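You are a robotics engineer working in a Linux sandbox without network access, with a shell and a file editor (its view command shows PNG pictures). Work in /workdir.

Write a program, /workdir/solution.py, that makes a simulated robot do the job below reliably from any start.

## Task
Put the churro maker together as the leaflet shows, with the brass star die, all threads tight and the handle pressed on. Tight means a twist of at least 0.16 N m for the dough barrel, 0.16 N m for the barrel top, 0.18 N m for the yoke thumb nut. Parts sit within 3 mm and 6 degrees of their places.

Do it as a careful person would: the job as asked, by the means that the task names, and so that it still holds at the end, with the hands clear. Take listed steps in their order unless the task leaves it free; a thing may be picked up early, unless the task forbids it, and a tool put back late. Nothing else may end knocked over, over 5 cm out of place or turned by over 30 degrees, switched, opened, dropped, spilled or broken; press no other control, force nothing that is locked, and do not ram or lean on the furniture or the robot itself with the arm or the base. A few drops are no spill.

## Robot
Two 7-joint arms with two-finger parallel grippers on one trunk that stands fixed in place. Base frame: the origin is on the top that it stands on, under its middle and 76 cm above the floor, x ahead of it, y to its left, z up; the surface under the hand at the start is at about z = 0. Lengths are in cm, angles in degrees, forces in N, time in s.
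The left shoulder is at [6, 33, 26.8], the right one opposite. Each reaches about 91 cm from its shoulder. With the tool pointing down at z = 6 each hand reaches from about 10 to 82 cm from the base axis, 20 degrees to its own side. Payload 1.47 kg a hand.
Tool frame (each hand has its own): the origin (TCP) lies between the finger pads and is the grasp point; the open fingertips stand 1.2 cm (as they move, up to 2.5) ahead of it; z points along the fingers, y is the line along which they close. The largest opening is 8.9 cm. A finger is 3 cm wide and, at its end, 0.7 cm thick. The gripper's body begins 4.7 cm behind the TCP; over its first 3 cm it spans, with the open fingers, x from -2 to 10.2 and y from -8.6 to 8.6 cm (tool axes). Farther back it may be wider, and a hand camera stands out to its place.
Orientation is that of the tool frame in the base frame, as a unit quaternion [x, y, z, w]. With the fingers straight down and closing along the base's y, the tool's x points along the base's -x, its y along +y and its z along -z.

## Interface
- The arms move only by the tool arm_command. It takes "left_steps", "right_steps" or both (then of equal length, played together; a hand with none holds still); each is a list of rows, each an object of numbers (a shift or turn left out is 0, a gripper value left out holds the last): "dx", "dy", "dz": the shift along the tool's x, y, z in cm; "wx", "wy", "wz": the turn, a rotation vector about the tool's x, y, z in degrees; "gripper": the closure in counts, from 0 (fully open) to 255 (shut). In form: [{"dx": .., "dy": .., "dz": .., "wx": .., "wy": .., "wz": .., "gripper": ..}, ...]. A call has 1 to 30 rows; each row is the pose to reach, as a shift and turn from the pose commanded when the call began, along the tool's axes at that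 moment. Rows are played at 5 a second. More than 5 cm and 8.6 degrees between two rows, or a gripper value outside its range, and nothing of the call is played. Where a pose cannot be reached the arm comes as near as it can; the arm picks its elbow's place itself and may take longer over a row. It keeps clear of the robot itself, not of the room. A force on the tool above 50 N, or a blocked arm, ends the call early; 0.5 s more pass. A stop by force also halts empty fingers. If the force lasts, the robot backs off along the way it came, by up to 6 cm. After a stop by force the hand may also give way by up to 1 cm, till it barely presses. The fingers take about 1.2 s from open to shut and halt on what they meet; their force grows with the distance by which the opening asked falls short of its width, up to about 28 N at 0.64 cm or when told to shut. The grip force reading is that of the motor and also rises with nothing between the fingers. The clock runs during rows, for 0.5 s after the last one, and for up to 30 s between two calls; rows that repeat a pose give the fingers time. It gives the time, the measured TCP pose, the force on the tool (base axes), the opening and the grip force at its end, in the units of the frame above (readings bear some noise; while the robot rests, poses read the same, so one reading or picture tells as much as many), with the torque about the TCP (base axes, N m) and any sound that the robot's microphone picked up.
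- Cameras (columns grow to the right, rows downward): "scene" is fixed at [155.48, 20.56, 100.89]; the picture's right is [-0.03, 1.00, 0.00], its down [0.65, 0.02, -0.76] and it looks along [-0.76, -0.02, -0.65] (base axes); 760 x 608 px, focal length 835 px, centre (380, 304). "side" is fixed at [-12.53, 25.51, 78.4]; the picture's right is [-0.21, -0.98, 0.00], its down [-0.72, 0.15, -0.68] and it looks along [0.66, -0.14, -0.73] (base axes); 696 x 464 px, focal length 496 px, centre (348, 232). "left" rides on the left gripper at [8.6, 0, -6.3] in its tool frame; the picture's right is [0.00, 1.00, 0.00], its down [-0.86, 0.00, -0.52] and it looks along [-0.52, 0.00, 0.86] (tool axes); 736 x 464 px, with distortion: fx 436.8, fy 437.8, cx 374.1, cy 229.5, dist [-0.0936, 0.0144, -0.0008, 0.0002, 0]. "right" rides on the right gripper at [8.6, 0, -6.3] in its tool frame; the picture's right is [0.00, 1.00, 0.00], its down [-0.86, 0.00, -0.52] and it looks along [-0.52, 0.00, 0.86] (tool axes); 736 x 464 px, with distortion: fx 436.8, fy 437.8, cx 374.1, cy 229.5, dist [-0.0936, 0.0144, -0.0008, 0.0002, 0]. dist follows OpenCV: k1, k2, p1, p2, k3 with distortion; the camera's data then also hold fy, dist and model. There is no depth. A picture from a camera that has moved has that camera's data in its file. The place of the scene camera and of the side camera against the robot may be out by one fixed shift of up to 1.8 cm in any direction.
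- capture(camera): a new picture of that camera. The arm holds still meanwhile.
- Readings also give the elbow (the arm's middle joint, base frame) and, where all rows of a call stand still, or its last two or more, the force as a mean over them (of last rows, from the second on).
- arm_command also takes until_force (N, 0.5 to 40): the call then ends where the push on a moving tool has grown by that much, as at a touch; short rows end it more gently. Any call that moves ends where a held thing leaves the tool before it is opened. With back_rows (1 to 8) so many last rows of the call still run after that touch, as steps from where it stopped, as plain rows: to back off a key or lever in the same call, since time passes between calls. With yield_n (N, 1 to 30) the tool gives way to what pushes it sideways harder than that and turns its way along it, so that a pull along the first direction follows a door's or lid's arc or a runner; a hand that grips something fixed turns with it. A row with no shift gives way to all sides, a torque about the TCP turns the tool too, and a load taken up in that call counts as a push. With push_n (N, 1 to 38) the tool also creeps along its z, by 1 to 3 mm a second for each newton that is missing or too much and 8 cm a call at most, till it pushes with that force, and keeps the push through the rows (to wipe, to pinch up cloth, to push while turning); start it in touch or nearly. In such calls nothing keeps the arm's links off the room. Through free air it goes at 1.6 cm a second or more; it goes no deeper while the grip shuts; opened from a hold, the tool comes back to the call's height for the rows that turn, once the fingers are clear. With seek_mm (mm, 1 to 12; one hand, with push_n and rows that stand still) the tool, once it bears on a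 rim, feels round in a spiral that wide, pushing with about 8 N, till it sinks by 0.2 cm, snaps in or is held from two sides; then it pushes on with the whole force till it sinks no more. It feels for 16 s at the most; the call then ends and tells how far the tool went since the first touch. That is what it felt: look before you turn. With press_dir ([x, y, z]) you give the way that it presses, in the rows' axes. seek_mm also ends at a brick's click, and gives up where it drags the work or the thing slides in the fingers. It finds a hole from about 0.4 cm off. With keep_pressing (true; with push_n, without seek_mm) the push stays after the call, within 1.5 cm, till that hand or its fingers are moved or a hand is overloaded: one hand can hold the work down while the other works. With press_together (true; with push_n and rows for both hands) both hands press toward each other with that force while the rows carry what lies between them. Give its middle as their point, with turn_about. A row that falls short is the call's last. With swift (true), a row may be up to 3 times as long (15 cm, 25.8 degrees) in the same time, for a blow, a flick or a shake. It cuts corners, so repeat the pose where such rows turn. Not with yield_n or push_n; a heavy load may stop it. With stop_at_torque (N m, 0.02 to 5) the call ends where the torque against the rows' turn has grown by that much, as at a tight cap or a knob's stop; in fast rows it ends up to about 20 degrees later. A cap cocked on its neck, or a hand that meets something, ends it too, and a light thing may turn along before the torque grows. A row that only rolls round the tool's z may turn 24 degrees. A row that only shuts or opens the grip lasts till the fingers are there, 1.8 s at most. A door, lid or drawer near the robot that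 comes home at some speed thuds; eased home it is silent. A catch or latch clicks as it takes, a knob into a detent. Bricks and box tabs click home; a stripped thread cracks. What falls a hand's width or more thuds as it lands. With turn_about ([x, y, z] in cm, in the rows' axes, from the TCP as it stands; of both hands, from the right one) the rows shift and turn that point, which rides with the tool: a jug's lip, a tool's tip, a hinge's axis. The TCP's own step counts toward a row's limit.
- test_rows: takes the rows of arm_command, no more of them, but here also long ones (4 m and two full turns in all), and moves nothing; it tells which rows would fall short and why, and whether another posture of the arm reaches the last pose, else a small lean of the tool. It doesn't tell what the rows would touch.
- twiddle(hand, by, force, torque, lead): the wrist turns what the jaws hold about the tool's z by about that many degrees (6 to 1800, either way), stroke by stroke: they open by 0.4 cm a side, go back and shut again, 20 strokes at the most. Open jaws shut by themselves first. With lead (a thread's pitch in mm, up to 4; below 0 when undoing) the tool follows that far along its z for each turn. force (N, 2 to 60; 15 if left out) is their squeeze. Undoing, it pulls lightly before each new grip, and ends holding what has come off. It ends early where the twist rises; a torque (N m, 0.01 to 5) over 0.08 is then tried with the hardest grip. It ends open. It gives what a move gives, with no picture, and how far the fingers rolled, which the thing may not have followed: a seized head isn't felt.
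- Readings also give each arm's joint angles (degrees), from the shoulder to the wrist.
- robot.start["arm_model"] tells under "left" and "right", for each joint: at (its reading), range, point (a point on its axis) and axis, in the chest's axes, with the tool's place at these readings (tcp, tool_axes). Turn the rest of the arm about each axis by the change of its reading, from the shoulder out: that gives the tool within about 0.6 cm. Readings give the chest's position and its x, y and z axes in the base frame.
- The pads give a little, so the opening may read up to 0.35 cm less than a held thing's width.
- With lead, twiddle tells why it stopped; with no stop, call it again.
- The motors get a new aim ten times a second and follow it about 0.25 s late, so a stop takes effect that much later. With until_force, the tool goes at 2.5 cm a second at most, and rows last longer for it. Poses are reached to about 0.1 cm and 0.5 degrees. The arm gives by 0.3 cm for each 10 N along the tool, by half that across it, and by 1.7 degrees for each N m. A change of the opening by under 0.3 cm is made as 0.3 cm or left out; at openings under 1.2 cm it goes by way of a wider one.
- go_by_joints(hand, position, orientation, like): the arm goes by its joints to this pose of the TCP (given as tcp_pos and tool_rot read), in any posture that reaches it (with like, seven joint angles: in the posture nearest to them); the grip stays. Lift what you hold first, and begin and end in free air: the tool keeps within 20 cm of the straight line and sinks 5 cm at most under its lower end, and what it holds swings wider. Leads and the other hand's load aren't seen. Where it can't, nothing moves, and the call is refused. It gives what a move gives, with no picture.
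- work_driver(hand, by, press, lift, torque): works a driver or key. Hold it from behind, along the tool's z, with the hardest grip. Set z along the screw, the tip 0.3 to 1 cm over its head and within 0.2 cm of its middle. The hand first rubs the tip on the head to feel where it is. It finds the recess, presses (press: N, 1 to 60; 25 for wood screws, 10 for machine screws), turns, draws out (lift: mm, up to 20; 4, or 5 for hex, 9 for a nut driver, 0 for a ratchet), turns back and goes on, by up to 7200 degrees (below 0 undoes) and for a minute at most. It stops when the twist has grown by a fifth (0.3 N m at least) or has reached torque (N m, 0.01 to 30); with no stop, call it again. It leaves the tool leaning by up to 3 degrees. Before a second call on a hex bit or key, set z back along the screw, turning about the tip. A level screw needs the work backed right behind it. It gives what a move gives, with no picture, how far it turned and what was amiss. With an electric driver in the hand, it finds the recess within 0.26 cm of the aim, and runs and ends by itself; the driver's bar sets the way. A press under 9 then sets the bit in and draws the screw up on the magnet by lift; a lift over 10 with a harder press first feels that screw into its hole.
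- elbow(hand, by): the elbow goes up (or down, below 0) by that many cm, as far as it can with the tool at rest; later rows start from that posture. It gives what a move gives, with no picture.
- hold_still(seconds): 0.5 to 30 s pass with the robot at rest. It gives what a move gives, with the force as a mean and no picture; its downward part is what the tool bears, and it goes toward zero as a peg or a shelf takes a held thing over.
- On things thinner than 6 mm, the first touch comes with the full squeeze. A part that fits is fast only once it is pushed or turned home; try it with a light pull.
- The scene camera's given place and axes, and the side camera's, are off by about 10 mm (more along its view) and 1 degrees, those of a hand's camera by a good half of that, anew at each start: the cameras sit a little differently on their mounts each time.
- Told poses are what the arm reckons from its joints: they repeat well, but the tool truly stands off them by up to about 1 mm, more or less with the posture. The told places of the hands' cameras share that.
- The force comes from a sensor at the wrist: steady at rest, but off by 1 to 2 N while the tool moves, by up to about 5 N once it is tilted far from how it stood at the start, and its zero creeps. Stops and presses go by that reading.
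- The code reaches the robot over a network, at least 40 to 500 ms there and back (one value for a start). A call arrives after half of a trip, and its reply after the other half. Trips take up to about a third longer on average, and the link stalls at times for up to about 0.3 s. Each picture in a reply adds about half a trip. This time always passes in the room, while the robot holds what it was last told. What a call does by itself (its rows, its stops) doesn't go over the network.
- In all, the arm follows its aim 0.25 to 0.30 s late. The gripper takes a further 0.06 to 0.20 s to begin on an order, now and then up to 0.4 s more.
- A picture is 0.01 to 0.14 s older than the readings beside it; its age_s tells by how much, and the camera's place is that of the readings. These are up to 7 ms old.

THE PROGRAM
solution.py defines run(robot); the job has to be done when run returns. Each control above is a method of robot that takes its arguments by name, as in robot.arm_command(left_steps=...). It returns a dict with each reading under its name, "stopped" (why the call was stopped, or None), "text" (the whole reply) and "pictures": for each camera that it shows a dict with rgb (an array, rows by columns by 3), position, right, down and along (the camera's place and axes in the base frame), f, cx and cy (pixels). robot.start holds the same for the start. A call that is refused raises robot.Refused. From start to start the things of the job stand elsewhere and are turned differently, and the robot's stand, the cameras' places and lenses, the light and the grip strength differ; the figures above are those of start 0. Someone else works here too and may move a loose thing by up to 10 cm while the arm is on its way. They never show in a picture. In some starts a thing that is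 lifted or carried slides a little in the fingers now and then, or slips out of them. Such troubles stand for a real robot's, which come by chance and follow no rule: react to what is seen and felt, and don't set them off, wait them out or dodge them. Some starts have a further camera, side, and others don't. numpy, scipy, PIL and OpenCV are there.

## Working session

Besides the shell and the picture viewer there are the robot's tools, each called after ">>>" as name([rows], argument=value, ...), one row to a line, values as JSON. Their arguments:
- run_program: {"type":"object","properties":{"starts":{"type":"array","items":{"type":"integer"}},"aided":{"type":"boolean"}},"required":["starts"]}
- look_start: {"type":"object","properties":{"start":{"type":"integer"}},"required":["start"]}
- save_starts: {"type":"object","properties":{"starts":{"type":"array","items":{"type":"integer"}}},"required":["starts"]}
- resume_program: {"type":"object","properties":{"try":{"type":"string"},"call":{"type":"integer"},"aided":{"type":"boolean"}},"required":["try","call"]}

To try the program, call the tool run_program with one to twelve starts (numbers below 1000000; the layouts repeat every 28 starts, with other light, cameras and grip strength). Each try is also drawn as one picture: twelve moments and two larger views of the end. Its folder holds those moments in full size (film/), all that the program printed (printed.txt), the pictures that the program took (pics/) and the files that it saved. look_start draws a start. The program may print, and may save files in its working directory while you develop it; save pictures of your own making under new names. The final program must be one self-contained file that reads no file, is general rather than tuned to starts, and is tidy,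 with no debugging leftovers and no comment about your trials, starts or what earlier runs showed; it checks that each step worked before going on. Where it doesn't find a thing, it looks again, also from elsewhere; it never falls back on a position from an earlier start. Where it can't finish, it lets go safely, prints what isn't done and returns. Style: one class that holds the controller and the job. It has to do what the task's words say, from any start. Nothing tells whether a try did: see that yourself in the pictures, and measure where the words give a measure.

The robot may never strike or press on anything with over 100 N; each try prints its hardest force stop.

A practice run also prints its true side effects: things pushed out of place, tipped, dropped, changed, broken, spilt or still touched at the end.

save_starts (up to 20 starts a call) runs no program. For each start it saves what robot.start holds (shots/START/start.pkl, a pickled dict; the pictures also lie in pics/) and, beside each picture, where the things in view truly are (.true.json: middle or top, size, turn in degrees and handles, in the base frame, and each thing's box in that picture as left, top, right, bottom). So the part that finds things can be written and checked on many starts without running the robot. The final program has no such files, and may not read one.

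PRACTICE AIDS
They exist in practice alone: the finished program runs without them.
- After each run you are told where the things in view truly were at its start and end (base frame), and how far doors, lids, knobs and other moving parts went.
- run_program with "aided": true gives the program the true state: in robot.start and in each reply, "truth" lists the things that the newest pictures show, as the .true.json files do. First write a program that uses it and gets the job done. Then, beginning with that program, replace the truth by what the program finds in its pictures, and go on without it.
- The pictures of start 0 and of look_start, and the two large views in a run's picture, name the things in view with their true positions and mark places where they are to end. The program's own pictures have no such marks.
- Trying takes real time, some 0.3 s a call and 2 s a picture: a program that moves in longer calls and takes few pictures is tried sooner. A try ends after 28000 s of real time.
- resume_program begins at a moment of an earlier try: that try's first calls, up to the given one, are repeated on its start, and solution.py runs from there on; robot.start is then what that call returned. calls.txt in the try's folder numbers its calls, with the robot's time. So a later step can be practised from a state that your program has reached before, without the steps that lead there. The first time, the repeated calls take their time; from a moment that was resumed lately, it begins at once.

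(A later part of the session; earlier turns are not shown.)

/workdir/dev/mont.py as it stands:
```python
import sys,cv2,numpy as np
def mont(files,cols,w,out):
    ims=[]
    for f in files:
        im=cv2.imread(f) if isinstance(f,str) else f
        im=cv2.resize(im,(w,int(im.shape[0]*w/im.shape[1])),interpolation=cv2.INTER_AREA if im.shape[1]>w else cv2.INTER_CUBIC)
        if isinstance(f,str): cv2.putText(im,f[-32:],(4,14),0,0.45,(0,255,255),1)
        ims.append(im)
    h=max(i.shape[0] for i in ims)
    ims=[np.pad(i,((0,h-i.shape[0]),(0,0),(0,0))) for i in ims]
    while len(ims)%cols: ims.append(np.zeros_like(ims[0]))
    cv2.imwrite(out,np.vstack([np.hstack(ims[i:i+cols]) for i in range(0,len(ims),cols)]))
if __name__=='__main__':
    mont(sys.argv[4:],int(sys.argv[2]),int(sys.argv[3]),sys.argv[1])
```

View /workdir/v/a.png

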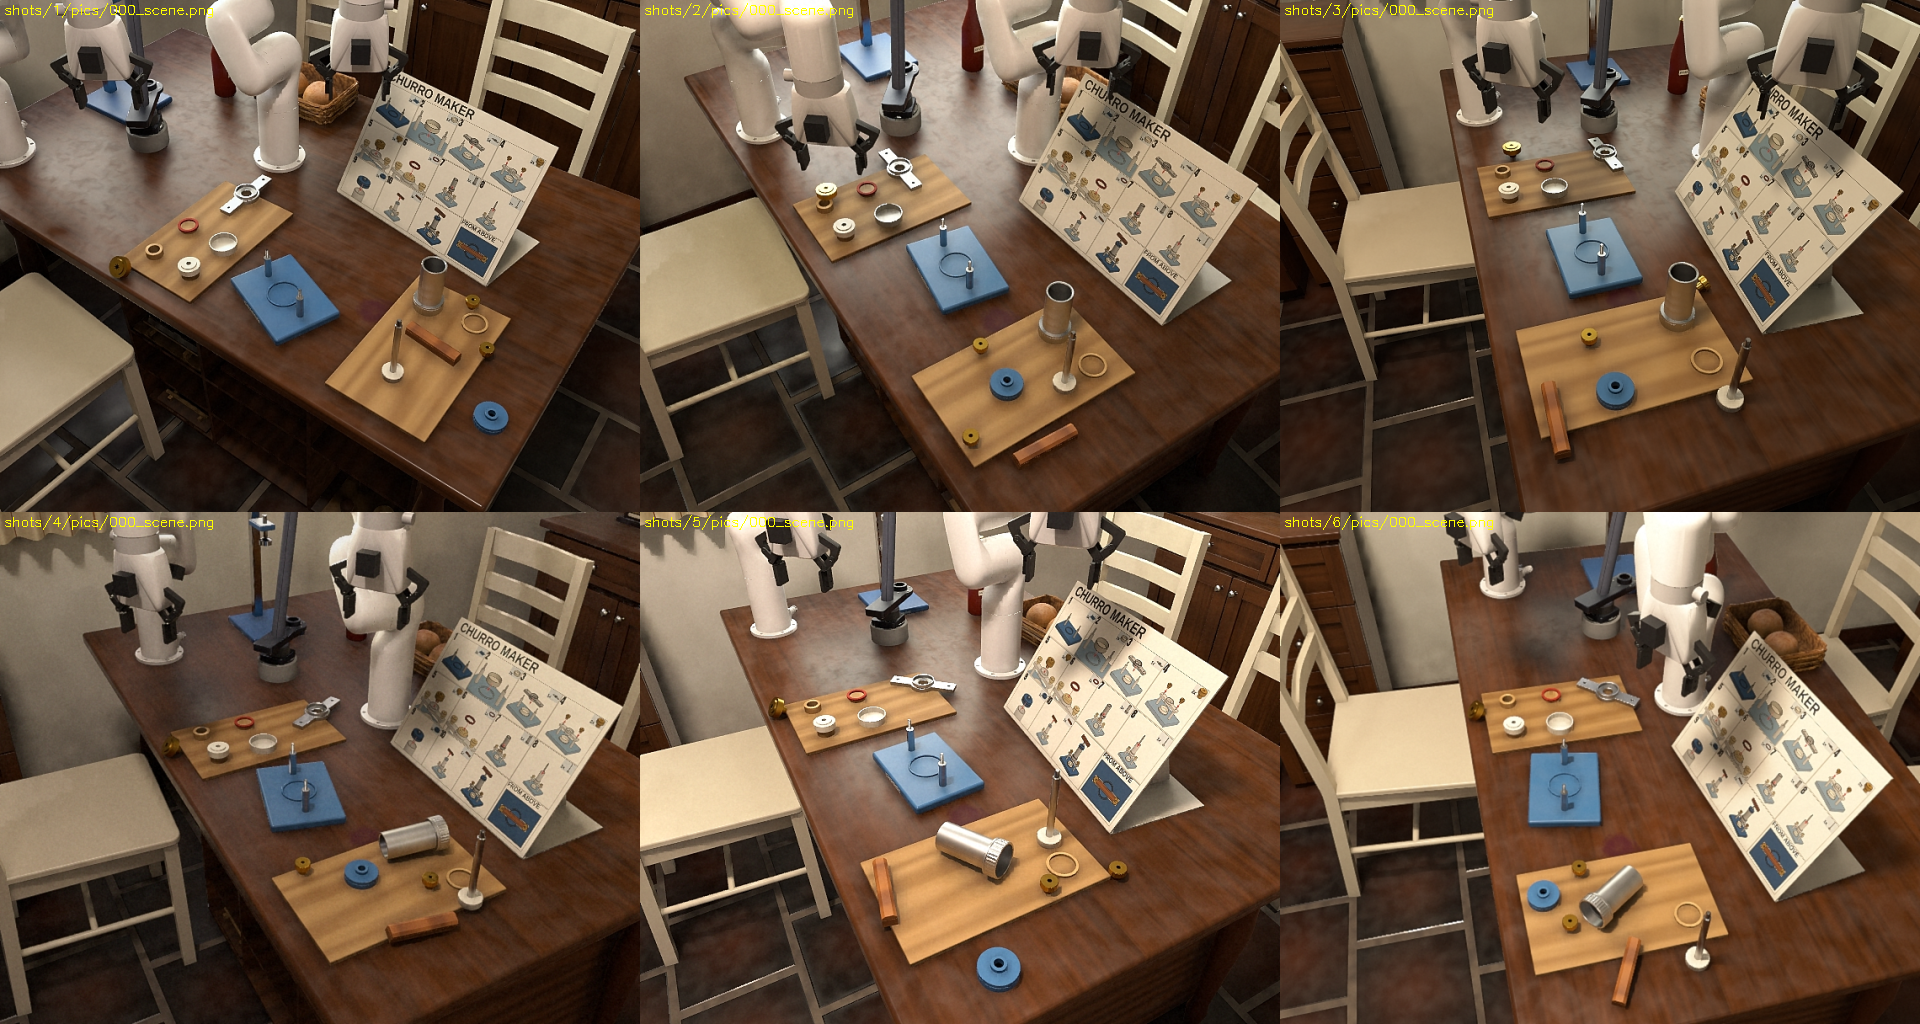

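View /workdir/v/b.png

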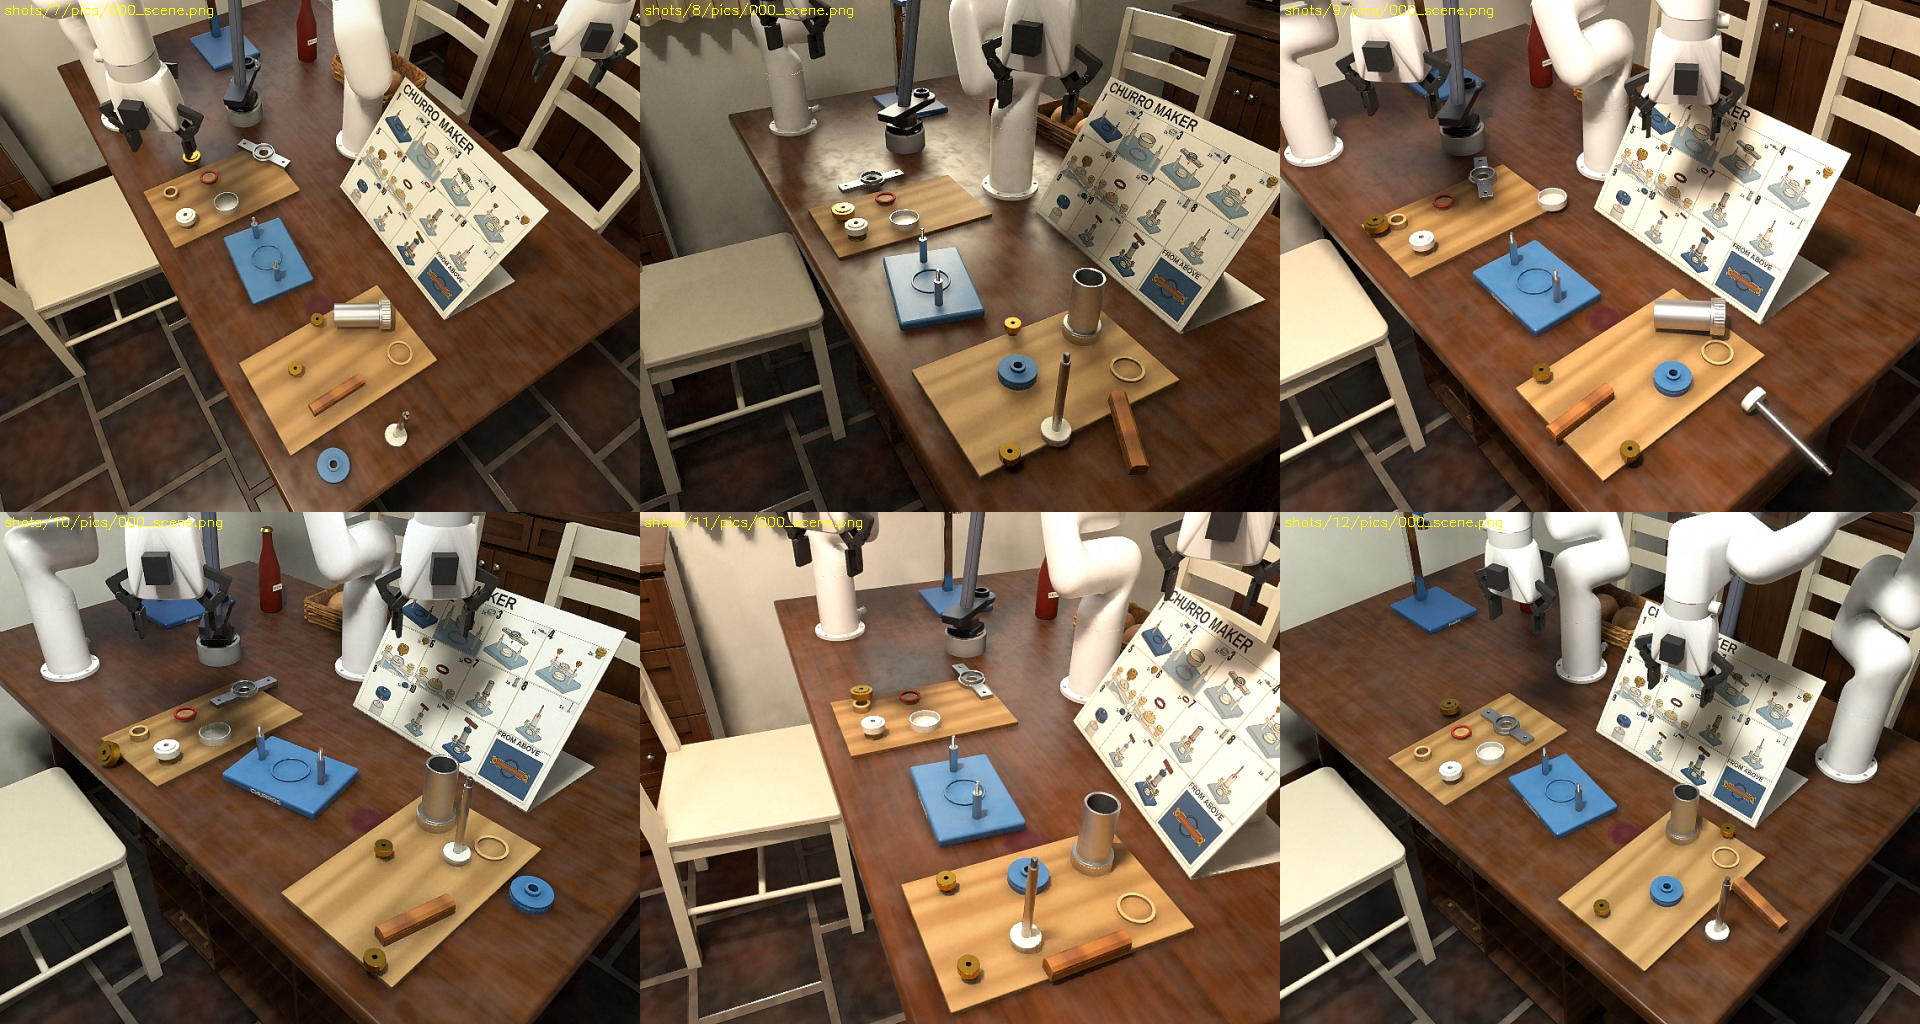

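```bash
cd /workdir; python3 dev/mont.py v/a.png 4 500 shots/{13,14,15,16,17,18,19,20}/pics/000_scene.png; python3 dev/mont.py v/b.png 4 500 shots/{21,22,23,24,25,26,27}/pics/000_scene.png; cat > dev/tab.py <<'E'
import json,glob,pickle,numpy as np
def truth(s):
    th={}
    for c in ['scene','side','left','right']:
        try: d=json.load(open(f'shots/{s}/pics/000_{c}.true.json'))
        except Exception as e: continue
        for t in d['things']:
            th[(t['name'],tuple(t['centre']))]=t
    return list(th.values())
if __name__=='__main__':
  T=[truth(s) for s in range(28)]
  for n in ['churro maker stand','churro maker leaflet','drip saucer','two-armed yoke','star die','die gasket','dough barrel','dough plunger','barrel top','cross handle','yoke thumb nut']:
    print(n)
    print('; '.join(f"{s}:({t['centre'][0]:.0f},{t['centre'][1]:.0f},{t['centre'][2]}) y{t['yaw']:.0f}"+(f" T{t['tilt']}" if t['tilt'] else '') for s in range(28) for t in T[s] if t['name']==n))
  for s in range(28):
    d=pickle.load(open(f'shots/{s}/start.pkl','rb'))
    print(s,d['left_tcp_pos'],d['right_tcp_pos'],d['left_tool_rot'],d['chest position'],d['arm_model']['left']['point'][0],list(d['pictures']),d['pictures']['left']['rgb'].shape,d['pictures']['left']['f']) if s%3==0 else None
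E
python3 dev/tab.py
```

```text
churro maker stand
0:(52,8,4.4) y35; 1:(53,36,4.4) y32; 2:(47,20,4.4) y32; 3:(52,16,4.4) y36; 4:(44,31,4.4) y41; 5:(51,33,4.4) y51; 6:(45,36,4.4) y48; 7:(47,17,4.4) y35; 8:(46,38,4.4) y45; 9:(46,24,4.4) y46; 10:(46,19,4.4) y57; 11:(51,26,4.4) y45; 12:(46,-12,4.4) y66; 13:(42,32,4.4) y18; 14:(47,24,4.4) y58; 15:(46,28,4.4) y60; 16:(55,0,4.4) y58; 17:(51,12,4.4) y35; 18:(50,20,4.4) y44; 19:(46,-1,4.4) y35; 20:(49,26,4.4) y54; 21:(45,32,4.4) y64; 22:(49,-10,4.4) y95; 23:(50,32,4.4) y70; 24:(51,31,4.4) y64; 25:(52,0,4.4) y77; 26:(50,7,4.4) y59; 27:(47,35,4.4) y52
churro maker leaflet
0:(35,43,13.3) y42; 1:(27,68,13.3) y45; 2:(34,52,13.3) y42; 3:(37,46,13.3) y33; 4:(21,61,13.3) y56; 5:(33,61,13.3) y42; 6:(19,65,13.3) y67; 7:(33,51,13.3) y39; 8:(16,65,13.3) y58; 9:(30,54,13.3) y46; 10:(33,51,13.3) y39; 11:(29,55,13.3) y41; 12:(20,6,13.3) y78; 13:(23,59,13.3) y58; 14:(30,53,13.3) y47; 15:(27,58,13.3) y49; 16:(32,33,13.3) y45; 17:(35,49,13.3) y40; 18:(30,52,13.3) y46; 19:(58,20,9.0) y68 T106; 20:(28,54,13.3) y42; 21:(25,57,13.3) y57; 22:(18,7,13.3) y78; 23:(25,65,13.3) y46; 24:(24,58,13.3) y50; 25:(22,17,13.3) y81; 26:(26,32,13.3) y58; 27:(23,67,13.3) y55
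drip saucer
0:(32,0,1.7) y39; 1:(39,23,1.7) y55; 2:(34,4,1.7) y39; 3:(34,1,1.7) y36; 4:(33,16,1.7) y56; 5:(39,15,1.7) y48; 6:(34,22,1.7) y60; 7:(33,4,1.7) y42; 8:(32,22,1.7) y59; 9:(22,24,1.7) y4; 10:(35,4,1.7) y44; 11:(36,10,1.7) y48; 12:(44,-31,1.7) y77; 13:(33,14,1.7) y54; 14:(35,7,1.7) y48; 15:(35,10,1.7) y49; 16:(37,-12,1.7) y48; 17:(34,4,1.7) y39; 18:(33,7,1.7) y46; 19:(22,4,1.6) y-98 T17; 20:(36,8,1.7) y48; 21:(34,13,1.7) y54; 22:(45,-28,1.7) y79; 23:(35,19,1.7) y53; 24:(36,15,1.7) y56; 25:(51,-19,1.7) y77; 26:(41,-13,1.7) y57; 27:(36,20,1.7) y54
two-armed yoke
0:(15,6,1.8) y51; 1:(22,26,1.8) y146; 2:(19,3,1.8) y-140; 3:(16,7,1.8) y-138; 4:(15,19,1.8) y173; 5:(22,20,1.8) y-85; 6:(18,21,1.8) y107; 7:(15,9,1.8) y-113; 8:(20,5,0.9) y-28; 9:(15,8,1.8) y-162; 10:(19,8,1.8) y-49; 11:(16,10,1.8) y52; 12:(35,-34,1.8) y77; 13:(16,16,1.8) y2; 14:(18,8,1.8) y28; 15:(19,18,1.8) y78; 16:(24,-26,0.9) y-43; 17:(20,6,1.8) y-130; 18:(17,15,1.8) y118; 19:(22,-8,1.8) y35; 20:(18,12,1.8) y-152; 21:(20,1,0.9) y-35; 22:(36,-32,1.8) y79; 23:(20,18,1.8) y-142; 24:(19,8,1.8) y-153; 25:(33,-24,1.8) y127; 26:(24,-17,1.8) y-97; 27:(23,1,0.9) y158
star die
0:(22,-14,1.6) y-142; 1:(46,4,1.6) y105 T48; 2:(30,-10,2.5) y-160 T3; 3:(22,-15,1.6) y131; 4:(43,0,1.6) y84 T47; 5:(43,-5,1.8) y-119 T53; 6:(44,6,1.6) y-14 T48; 7:(20,-8,1.6) y-160; 8:(37,11,2.5) y105 T3; 9:(34,-8,2.5) y93; 10:(41,-13,1.6) y-89 T48; 11:(34,-6,2.5) y88 T3; 12:(37,-48,1.6) y-24; 13:(30,-3,1.6) y-86; 14:(25,-6,1.6) y-173; 15:(26,-7,1.6) y58; 16:(36,-24,2.5) y38 T3; 17:(34,-14,2.5) y-142 T2; 18:(37,-10,2.5) y66; 19:(28,-22,2.5) y110 T2; 20:(27,-9,1.6) y-172; 21:(18,20,2.5) y19; 22:(25,-27,1.6) y62 T48; 23:(40,4,2.5) y-9 T3; 24:(31,-3,1.6) y-153; 25:(61,-28,2.5) y175 T2; 26:(48,-27,2.5) y0; 27:(45,5,1.6) y161 T48
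die gasket
0:(24,-6,1.9) y39; 1:(34,15,1.9) y55; 2:(27,-2,1.9) y39; 3:(26,-5,1.9) y36; 4:(27,8,1.9) y56; 5:(32,8,1.9) y48; 6:(29,13,1.9) y60; 7:(26,-2,1.9) y42; 8:(27,14,1.9) y59; 9:(25,2,1.9) y46; 10:(28,-3,1.9) y44; 11:(29,2,1.9) y48; 12:(42,-40,1.9) y77; 13:(27,6,1.9) y54; 14:(28,-0,1.9) y48; 15:(28,2,1.9) y49; 16:(30,-20,1.9) y48; 17:(27,-3,1.9) y39; 18:(26,0,1.9) y46; 19:(22,-18,1.9) y35; 20:(29,1,1.9) y48; 21:(29,5,1.9) y54; 22:(43,-38,1.9) y79; 23:(29,11,1.9) y53; 24:(30,7,1.9) y56; 25:(49,-29,1.9) y77; 26:(36,-22,1.9) y57; 27:(30,12,1.9) y54
dough barrel
0:(66,28,3.6) y91 T94; 1:(55,64,6.4) y55; 2:(60,39,6.4) y39; 3:(62,35,6.4) y36; 4:(48,56,3.6) y-44 T94; 5:(69,48,3.6) y-103 T94; 6:(58,62,3.6) y-175 T94; 7:(58,40,3.6) y-81 T94; 8:(44,65,6.4) y59; 9:(54,51,3.6) y-92 T94; 10:(58,42,6.4) y44; 11:(55,49,6.4) y48; 12:(43,13,6.4) y77; 13:(49,55,6.4) y54; 14:(57,45,3.6) y25 T94; 15:(56,52,3.8) y48 T90; 16:(57,29,3.6) y31 T94; 17:(79,35,3.5) y42 T95; 18:(80,44,3.1) y54 T87; 20:(56,47,6.4) y48; 21:(47,57,3.6) y175 T94; 22:(43,16,3.6) y4 T94; 23:(52,65,3.8) y13 T90; 24:(48,58,3.6) y-98 T94; 25:(58,30,3.6) y-3 T94; 26:(52,30,3.5) y125 T94; 27:(55,64,3.6) y-5 T94
dough plunger
0:(67,40,8.2) y39; 1:(72,56,8.2) y-165; 2:(72,42,8.2) y106; 3:(75,46,7.3) y44; 4:(56,68,8.2) y172; 5:(61,58,8.2) y-173; 6:(55,79,7.3) y-2; 7:(80,48,7.3) y-81; 8:(64,69,8.2) y126; 9:(73,64,0.9) y-43 T99; 10:(66,44,8.2) y-92; 11:(72,46,8.2) y33; 12:(60,28,7.3) y-128; 13:(54,63,8.2) y54; 14:(68,42,8.2) y106; 15:(65,64,7.3) y20; 16:(86,33,1.1) y-10 T98; 17:(65,33,8.2) y133; 18:(71,56,7.3) y-114; 19:(79,23,2.3) y80 T94; 20:(72,36,8.2) y-123; 21:(60,64,8.2) y59; 22:(55,21,8.2) y-162; 23:(62,76,7.3) y-121; 24:(64,77,1.0) y-17 T99; 25:(74,38,7.3) y-22; 26:(70,44,7.3) y119; 27:(83,69,1.0) y-2 T98
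barrel top
0:(75,47,1.1) y-29; 1:(80,72,1.1) y-95; 2:(73,32,2.0) y-174; 3:(79,29,2.0) y162; 4:(59,51,2.0) y-10; 5:(86,58,1.1) y117; 6:(66,53,2.0) y167; 7:(87,38,1.1) y69; 8:(57,60,2.0) y34; 9:(65,48,2.0) y20; 10:(73,53,1.1) y-126; 11:(63,42,2.0) y48; 12:(57,17,2.0) y167; 13:(70,42,2.0) y147; 14:(79,53,1.1) y9; 15:(62,46,2.0) y170; 16:(74,13,2.0) y40; 17:(83,27,2.0) y59; 18:(54,48,2.0) y-82; 19:(80,20,1.8) y4 T15; 20:(67,41,2.0) y-38; 21:(78,56,1.5) y-165 T9; 22:(61,28,1.7) y72 T14; 23:(65,52,2.0) y106; 24:(61,53,2.0) y128; 25:(60,41,1.1) y160; 26:(69,24,2.0) y145; 27:(59,75,1.9) y159 T18
cross handle
0:(73,33,2.0) y-42; 1:(65,64,2.0) y-133; 2:(83,39,1.1) y127; 3:(86,23,2.0) y33; 4:(65,64,1.7) y-43 T19; 5:(80,39,2.0) y-146; 6:(65,73,1.7) y31 T6; 7:(75,37,2.0) y132; 8:(59,77,1.6) y-147 T6; 9:(73,35,2.0) y-42; 10:(78,36,2.0) y119; 11:(71,53,2.0) y140; 12:(51,32,1.6) y-111 T5; 13:(66,63,1.8) y-67 T10; 14:(67,59,1.7) y-2 T7; 15:(71,48,2.0) y139; 16:(68,19,2.0) y-109; 17:(76,41,2.0) y-156; 18:(67,49,2.0) y126; 19:(71,13,2.0) y46; 20:(79,49,1.6) y-15 T9; 21:(64,53,2.0) y-98; 22:(70,13,1.7) y-91 T19; 23:(79,65,1.1) y101; 24:(68,57,2.0) y146; 25:(70,29,2.0) y-21; 26:(66,36,2.0) y-54; 27:(71,65,1.9) y-126 T9
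yoke thumb nut
0:(73,10,2.0) y56; 0:(82,29,2.0) y-153; 1:(55,73,2.0) y12; 1:(67,74,2.0) y-140; 2:(66,27,2.0) y114; 2:(84,27,2.0) y91; 3:(53,38,1.1) y-143 T66; 3:(72,23,2.0) y-49; 4:(62,42,2.0) y50; 4:(56,62,2.0) y-86; 5:(64,70,1.1) y108; 5:(71,61,2.0) y147; 6:(57,53,2.0) y150; 6:(66,60,2.0) y-136; 7:(61,31,2.0) y5; 7:(71,29,2.0) y-127; 8:(50,56,2.0) y140; 8:(71,66,2.0) y-169; 9:(67,29,2.0) y-129; 9:(79,43,2.0) y66; 10:(66,33,2.0) y-40; 10:(84,31,2.0) y123; 11:(70,33,2.0) y48; 11:(80,42,2.0) y101; 12:(39,20,2.0) y129; 12:(66,10,2.0) y162; 13:(63,44,2.0) y97; 13:(72,55,2.0) y3; 14:(67,34,2.0) y-69; 14:(80,36,2.0) y19; 15:(65,33,2.0) y169; 15:(79,41,2.0) y-111; 16:(82,12,1.1) y-129; 16:(71,42,1.1) y-1; 17:(74,20,2.0) y107; 17:(75,48,1.2) y126 T90; 18:(62,31,2.0) y32; 18:(76,36,2.0) y-30; 19:(70,-0,2.0) y-36; 19:(83,10,2.0) y166; 20:(74,30,2.0) y146; 20:(68,60,1.1) y176; 21:(73,38,1.1) y106; 21:(79,44,1.2) y55 T90; 22:(40,33,1.1) y148; 22:(60,12,2.0) y173; 23:(69,44,2.0) y77; 23:(74,48,2.0) y95; 24:(60,44,2.0) y-138; 24:(70,63,1.1) y-61; 25:(73,18,2.0) y-155; 25:(51,39,2.0) y-131; 26:(74,11,2.0) y44; 26:(79,18,2.0) y-164; 27:(69,46,2.0) y60; 27:(65,57,2.0) y2
0 [51.49, 33.83, 31.86] [38.39, -7.75, 33.09] [-0.001, 1.0, 0.0, 0.0] [0.0, -0.0, 26.8] [6.0, 33.0, 0.0] ['scene', 'right', 'left', 'side'] (464, 736, 3) 436.8
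3 [45.12, 46.14, 32.14] [49.44, 2.25, 27.94] [0.0, 1.0, 0.002, 0.001] [0.02, -0.01, 26.81] [6.0, 33.0, 0.0] ['scene', 'right', 'left', 'side'] (464, 736, 3) 436.8
6 [36.98, 52.04, 34.77] [38.78, 5.46, 34.54] [-0.001, 1.0, 0.001, 0.0] [-0.01, -0.01, 26.78] [6.0, 33.0, 0.0] ['scene', 'right', 'left', 'side'] (464, 736, 3) 436.8
9 [39.69, 47.38, 28.97] [38.93, 4.31, 30.35] [-0.003, 1.0, 0.0, 0.001] [-0.01, 0.01, 26.79] [6.0, 33.0, 0.0] ['scene', 'right', 'left', 'side'] (464, 736, 3) 436.8
12 [38.4, 7.72, 29.1] [38.34, -25.84, 32.06] [-0.001, 1.0, 0.0, 0.0] [0.01, -0.01, 26.81] [6.0, 33.0, 0.0] ['scene', 'right', 'left', 'side'] (464, 736, 3) 436.8
15 [39.38, 50.57, 28.86] [38.48, 7.2, 36.14] [0.0, 1.0, 0.0, 0.0] [-0.01, 0.01, 26.8] [6.0, 33.0, 0.0] ['scene', 'right', 'left', 'side'] (464, 736, 3) 436.8
18 [36.52, 52.67, 31.14] [45.65, 7.9, 27.39] [0.0, 1.0, 0.0, 0.0] [-0.01, 0.0, 26.8] [6.0, 33.0, 0.0] ['scene', 'right', 'left', 'side'] (464, 736, 3) 436.8
21 [37.7, 40.92, 34.37] [39.09, 1.71, 36.56] [0.001, 1.0, 0.0, 0.0] [0.03, 0.0, 26.8] [6.0, 33.0, 0.0] ['scene', 'right', 'left', 'side'] (464, 736, 3) 436.8
24 [38.46, 51.26, 29.45] [45.48, 8.23, 28.56] [0.001, 1.0, 0.001, 0.0] [0.01, -0.01, 26.81] [6.0, 33.0, 0.0] ['scene', 'right', 'left', 'side'] (464, 736, 3) 436.8
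27 [37.71, 53.69, 31.72] [46.18, 2.65, 28.31] [0.0, 1.0, 0.0, 0.0] [0.01, -0.01, 26.82] [6.0, 33.0, 0.0] ['scene', 'right', 'left', 'side'] (464, 736, 3) 436.8
```

View /workdir/v/a.png

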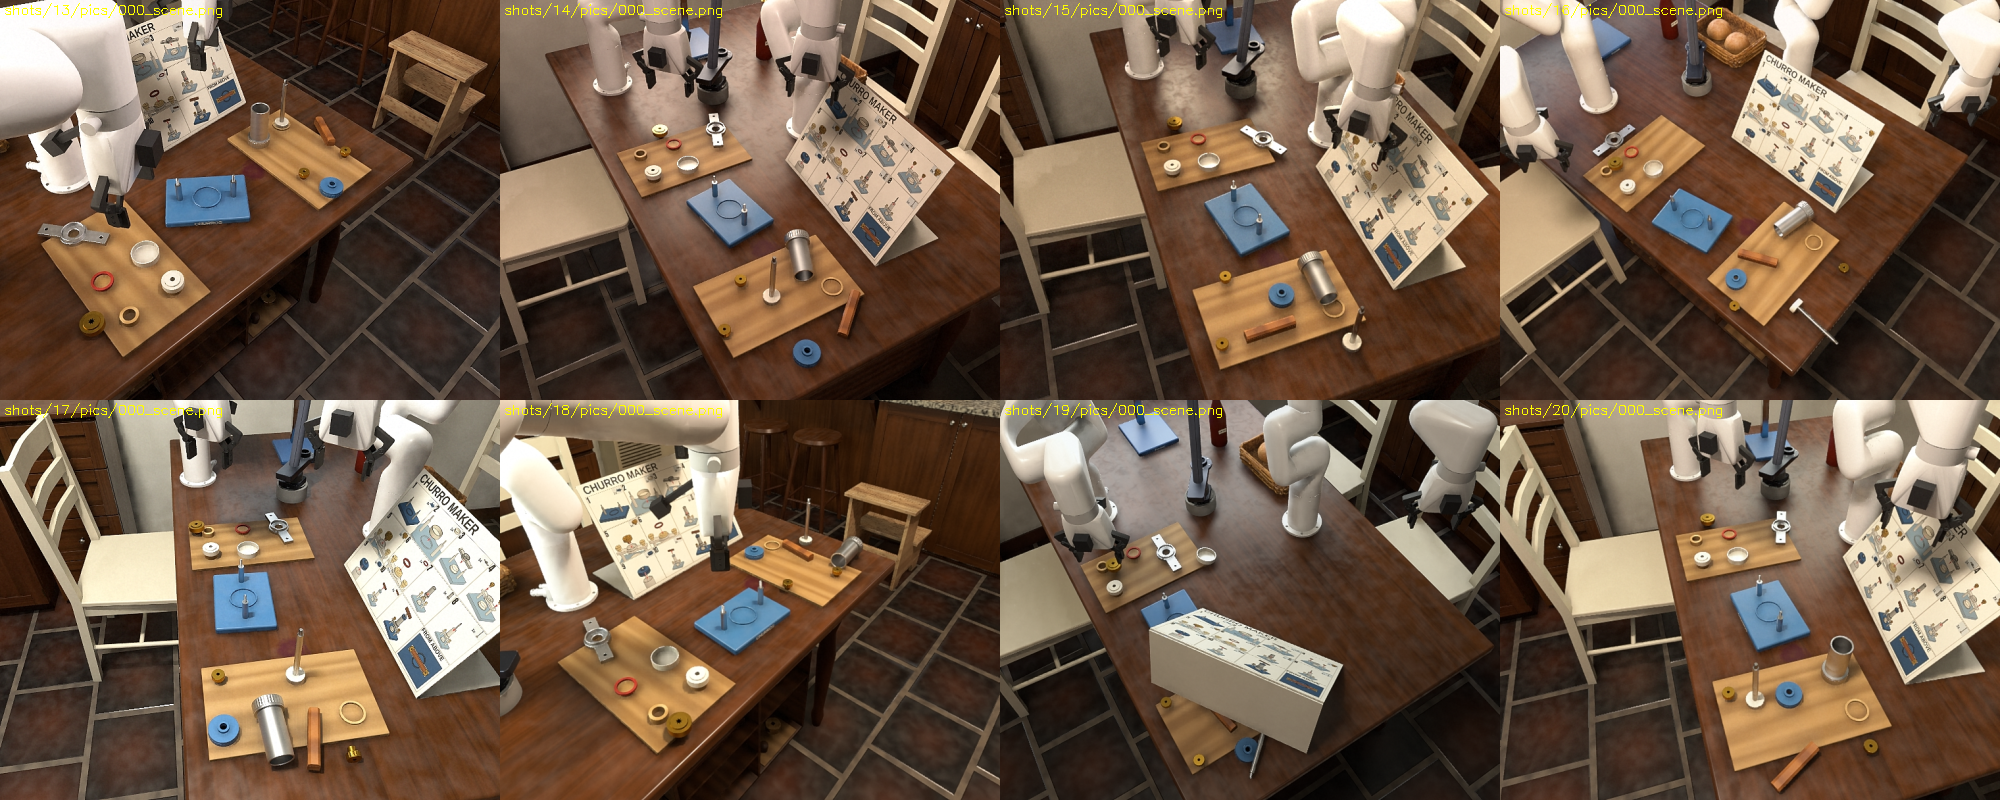

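View /workdir/v/b.png

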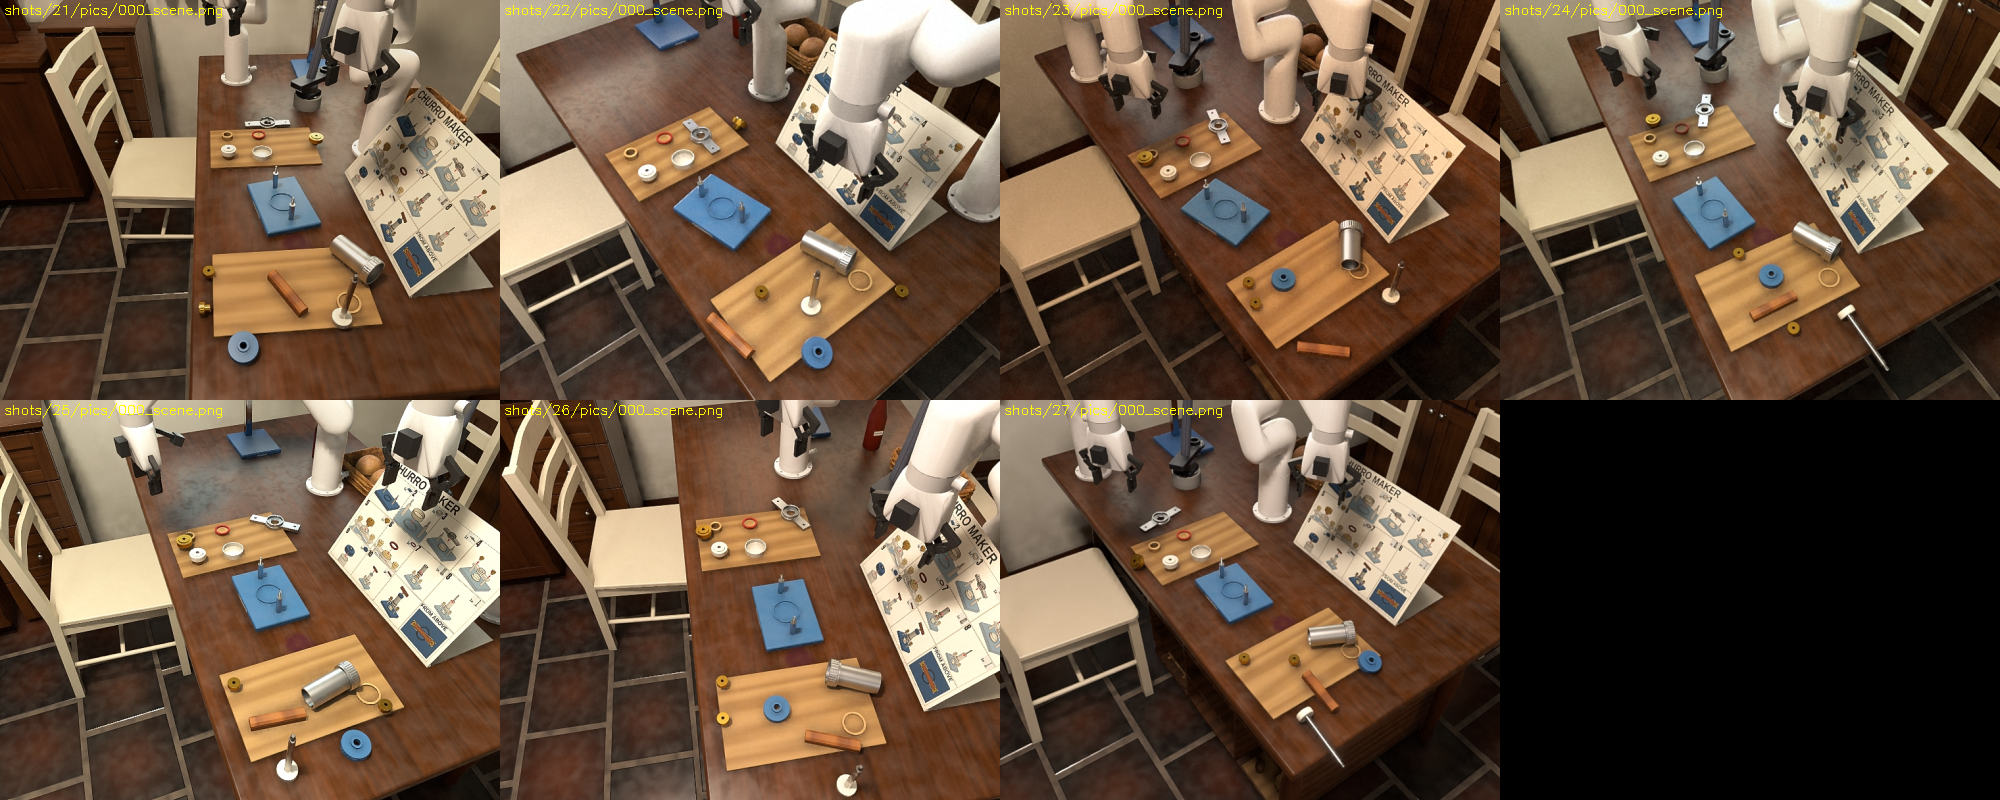

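```bash
cd /workdir; cat > dev/lib0.py <<'E'
import numpy as np, cv2, pickle, time
from scipy.spatial.transform import Rotation as Rot
def unit(v):
    v=np.asarray(v,float); return v/np.linalg.norm(v)
def rz(a): return Rot.from_euler('z',a,degrees=True).as_matrix()
DOWN=np.diag([-1.,1,-1])
def down(yaw,tilt=0): return rz(yaw)@DOWN@Rot.from_euler('y',tilt,degrees=True).as_matrix()
CAM_P=np.array([8.6,0,-6.3]); CAM_R=np.array([[0,1,0],[-.856,0,-.517],[-.517,0,.856]]).T
class B:
    def __init__(s,robot):
        s.r=robot; s.last=robot.start; s.n=0
    def pose(s,h):
        return np.array(s.last[h+'_tcp_pos']),Rot.from_quat(s.last[h+'_tool_rot']).as_matrix()
    def call(s,name,**k):
        o=getattr(s.r,name)(**k)
        if 'left_tcp_pos' in o: s.last=o
        return o
    def rows(s,h,p,R,step=4.,astep=7.,grip=None):
        p0,R0=s.pose(h)
        d=R0.T@(np.array(p)-p0); w=Rot.from_matrix(R0.T@R).as_rotvec(degrees=True)
        n=max(1,int(np.ceil(max(np.linalg.norm(d)/step,np.linalg.norm(w)/astep))))
        rows=[]
        for i in range(1,n+1):
            r=dict(zip(['dx','dy','dz','wx','wy','wz'],map(float,np.r_[d,w]*i/n)))
            if grip is not None: r['gripper']=grip
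            rows.append(r)
        return rows
    def move(s,h,p,R=None,step=4.,astep=7.,grip=None,**k):
        if R is None: R=s.pose(h)[1]
        while True:
            rows=s.rows(h,p,R,step,astep,grip)
            o=s.call('arm_command',**{h+'_steps':rows[:30]},**k)
            if o['stopped'] or len(rows)<=30: break
        q,Q=s.pose(h)
        print('move',h,np.round(p,2),'->',q,'ang',round(np.degrees(Rot.from_matrix(Q.T@R).magnitude()),2),o['stopped'],o[h+'_contact_force'],o[h+'_joint angles'],o['clock'])
        return o
    def grip(s,h,g):
        o=s.call('arm_command',**{h+'_steps':[{'gripper':g}]}); print('grip',g,o[h+'_opening'],o[h+'_finger_force'],o[h+'_contact_force'],o['stopped']); return o
    def look(s,h,target,dist,azim,elev):
        a=np.array([np.cos(np.radians(azim))*np.cos(np.radians(elev)),np.sin(np.radians(azim))*np.cos(np.radians(elev)),-np.sin(np.radians(elev))])
        R=down(azim,0); 
        R=down(azim,-(58.87-elev))
        al=R@CAM_R[:,2]
        if al@a<0.999: R=down(azim,(58.87-elev))
        c=np.array(target)-a*dist
        s.move(h,c-R@CAM_P,R)
        return s.cap(h)
    def cap(s,c):
        o=s.r.capture(camera=c); return o['pictures'][c]
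E
cat > dev/e1.py <<'E'
def run(robot):
    b=B(robot)
    o=b.move('left',[55,45,40],down(0))
    print(o['text']); print(o.keys()); print(o['pictures'].keys())
    b.cap('scene')
    yaw=42
    u=np.array([np.cos(np.radians(yaw)),np.sin(np.radians(yaw)),0])
    c=np.array([35.4,43.4,13.3])
    b.move('right',[45,5,35],down(60))
    b.move('right',[45,10,35],down(132))
    b.look('right',c,38,132,40)
    for du in(-12,0,10):
        for dz in (4,-4):
            n=np.array([np.sin(np.radians(yaw)),-np.cos(np.radians(yaw)),0])
            b.look('right',c+u*du+[0,0,dz]-n*dz*0.7,24,132,40)
    o=robot.capture(camera='scene'); print(o.keys(),o['text'])
E
cat dev/lib0.py dev/e1.py > solution.py
```

```text
(no output)
```

>>> run_program(starts=[0], aided=true)

```text
start 0: the program ran to its end; ended at 14 s after 19 calls; force stops 0; side effects: none; picture: runs/003_start0/film.png
truly, at the start (base frame, cm): churro maker stand middle [51.5, 8.3, 4.4], turned 35.0 degrees; drip saucer middle [31.7, 0.0, 1.7], turned 39.0 degrees; two-armed yoke middle [15.2, 5.6, 1.8], turned 51.0 degrees; star die middle [22.4, -13.8, 1.6], turned -142.0 degrees; die gasket middle [24.0, -6.3, 1.9], turned 39.0 degrees; dough plunger middle [66.7, 39.5, 8.2], turned 39.0 degrees; yoke thumb nut middle [73.2, 10.0, 2.0], turned 56.0 degrees; yoke thumb nut middle [81.7, 29.0, 2.0], turned -153.0 degrees; dough barrel middle [65.5, 28.2, 3.6], turned 91.0 degrees; barrel top middle [75.1, 46.6, 1.1], turned -29.0 degrees; cross handle middle [73.2, 33.1, 2.0], turned -42.0 degrees; churro maker leaflet middle [35.4, 43.4, 13.3], turned 42.0 degrees; plain die middle [38.1, -7.7, 2.6], turned 39.0 degrees; churro die board middle [27.2, -2.4, 1.2], turned 39.0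 degrees; churro barrel board middle [69.8, 27.9, 0.7], turned 39.0 degrees
truly, at the end (base frame, cm): churro maker stand middle [51.5, 8.3, 4.4], turned 35.0 degrees; drip saucer middle [31.7, 0.0, 1.7], turned 39.0 degrees; two-armed yoke middle [15.2, 5.6, 1.8], turned 51.0 degrees; star die middle [22.4, -13.8, 1.6], turned -142.0 degrees; die gasket middle [24.0, -6.3, 1.9], turned 39.0 degrees; dough plunger middle [66.7, 39.5, 8.2], turned 39.0 degrees; yoke thumb nut middle [73.2, 10.0, 2.0], turned 56.0 degrees; yoke thumb nut middle [81.7, 29.0, 2.0], turned -153.0 degrees; dough barrel middle [65.5, 28.2, 3.6], turned 91.0 degrees; barrel top middle [75.1, 46.6, 1.1], turned -29.0 degrees; cross handle middle [73.2, 33.1, 2.0], turned -42.0 degrees; plain die middle [38.1, -7.7, 2.6], turned 39.0 degrees; churro maker leaflet middle [35.4, 43.4, 13.3], turned 42.0 degrees; churro die board middle [27.2, -2.4, 1.2], turned 39.0 degrees
66.0] 1.4
clock: 1.4
left_tcp_pos: [54.97, 44.98, 40.07]
left_tool_rot: [0.0, 1.0, -0.002, 0.0]
left_contact_force: [0.1, -0.4, -0.1]
left_torque: [0.07, 0.02, -0.01]
left_opening: 8.88
left_finger_force: 0.2
left_joint angles: [105.8, -40.7, -80.5, 76.4, -41.9, 106.3, -166.0]
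left_elbow: [15.99, 49.39, 49.62]
right_tcp_pos: [38.38, -7.74, 33.09]
right_tool_rot: [0.0, 1.0, 0.0, 0.0]
right_contact_force: [-0.2, -0.1, 0.0]
right_torque: [0.02, -0.03, 0.0]
right_opening: 8.88
right_finger_force: 0.1
right_joint angles: [42.2, -13.3, -3.8, 114.0, -0.9, 79.3, -141.2]
right_elbow: [5.0, -34.41, 56.51]
left joints allow a turn about the tool's z of: [20.0, -360.0]
chest position: [0.0, -0.0, 26.8]
chest axes: [[1.0, 0.0001, 0.0], [-0.0001, 1.0, 0.0], [0.0, 0.0, 1.0]]
dict_keys(['stopped', 'text', 'clock', 'left_tcp_pos', 'left_tool_rot', 'left_contact_force', 'left_torque', 'left_opening', 'left_finger_force', 'left_joint angles', 'left_elbow', 'right_tcp_pos', 'right_tool_rot', 'right_contact_force', 'right_torque', 'right_opening', 'right_finger_force', 'right_joint angles', 'right_elbow', "left joints allow a turn about the tool's z of", 'chest position', 'chest axes', 'truth', 'pictures'])
dict_keys([])
move right [45  5 35] -> [45.06  4.97 34.96] ang 0.19 None [0.5, 0.0, -0.1] [-8.9, 33.2, 78.3, 77.6, -32.6, 94.0, -175.2] 4.9
move right [45 10 35] -> [45.07  6.16 34.93] ang 54.09 None [0.5, 0.1, 0.0] [7.0, 77.0, 130.3, 70.7, -89.7, 131.8, -175.4] 6.4
move right [48.07 29.33 34.55] -> [45.02  6.2  34.97] ang 57.0 None [0.2, 0.4, 0.1] [7.1, 76.9, 130.1, 70.6, -89.7, 131.9, -175.4] 7.2
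move right [30.1  31.35 29.55] -> [44.9   6.38 34.81] ang 56.96 None [0.2, 0.0, -0.4] [6.5, 75.9, 128.4, 70.3, -87.5, 130.5, -175.2] 8.3
move right [33.85 27.19 21.55] -> [44.86  6.57 34.67] ang 56.23 None [-0.3, 0.0, -0.2] [6.2, 76.4, 128.5, 70.9, -87.5, 130.0, -175.5] 9.3
move right [39.02 39.38 29.55] -> [44.73  6.64 34.55] ang 56.23 None [0.2, 0.0, 0.2] [6.3, 76.5, 128.4, 71.2, -87.4, 129.9, -175.2] 10.4
move right [42.77 35.22 21.55] -> [44.76  6.75 34.43] ang 56.23 None [0.1, -0.1, -0.1] [6.3, 76.6, 128.3, 71.2, -87.5, 129.7, -175.2] 11.5
move right [46.45 46.07 29.55] -> [44.74  6.8  34.33] ang 56.23 None [0.0, 0.2, 0.1] [6.5, 76.6, 128.2, 70.6, -87.3, 129.7, -175.3] 12.5
move right [50.2  41.91 21.55] -> [44.87  6.92 34.22] ang 56.23 None [0.0, 0.3, 0.1] [6.6, 76.6, 128.0, 70.4, -87.4, 129.6, -175.5] 13.6
dict_keys(['stopped', 'text', 'taken', 'truth', 'pictures']) taken
```

```bash
cd /workdir; ls -R runs/003_start0 | head -60; cat runs/003_start0/calls.txt | head -8
```

```text
runs/003_start0:
calls.txt
film
film.png
pics
printed.txt
solution.py

runs/003_start0/film:
00_0s.png
01_0s.png
02_2s.png
03_2s.png
04_7s.png
05_7s.png
06_13s.png
07_13s.png
08_14s.png
09_14s.png
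10_14s.png
11_14s.png

runs/003_start0/pics:
000_left.json
000_left.png
000_right.json
000_right.png
000_scene.json
000_scene.png
000_side.json
000_side.png
002_scene.json
002_scene.png
007_right.json
007_right.png
009_right.json
009_right.png
011_right.json
011_right.png
013_right.json
013_right.png
015_right.json
015_right.png
018_right.json
018_right.png
020_right.json
020_right.png
021_scene.json
021_scene.png
1 1.4 s arm_command
2 1.6 s capture
3 4.9 s arm_command
4 6.4 s arm_command
5 7.2 s arm_command
6 7.3 s capture
7 8.3 s arm_command
8 8.4 s capture
```

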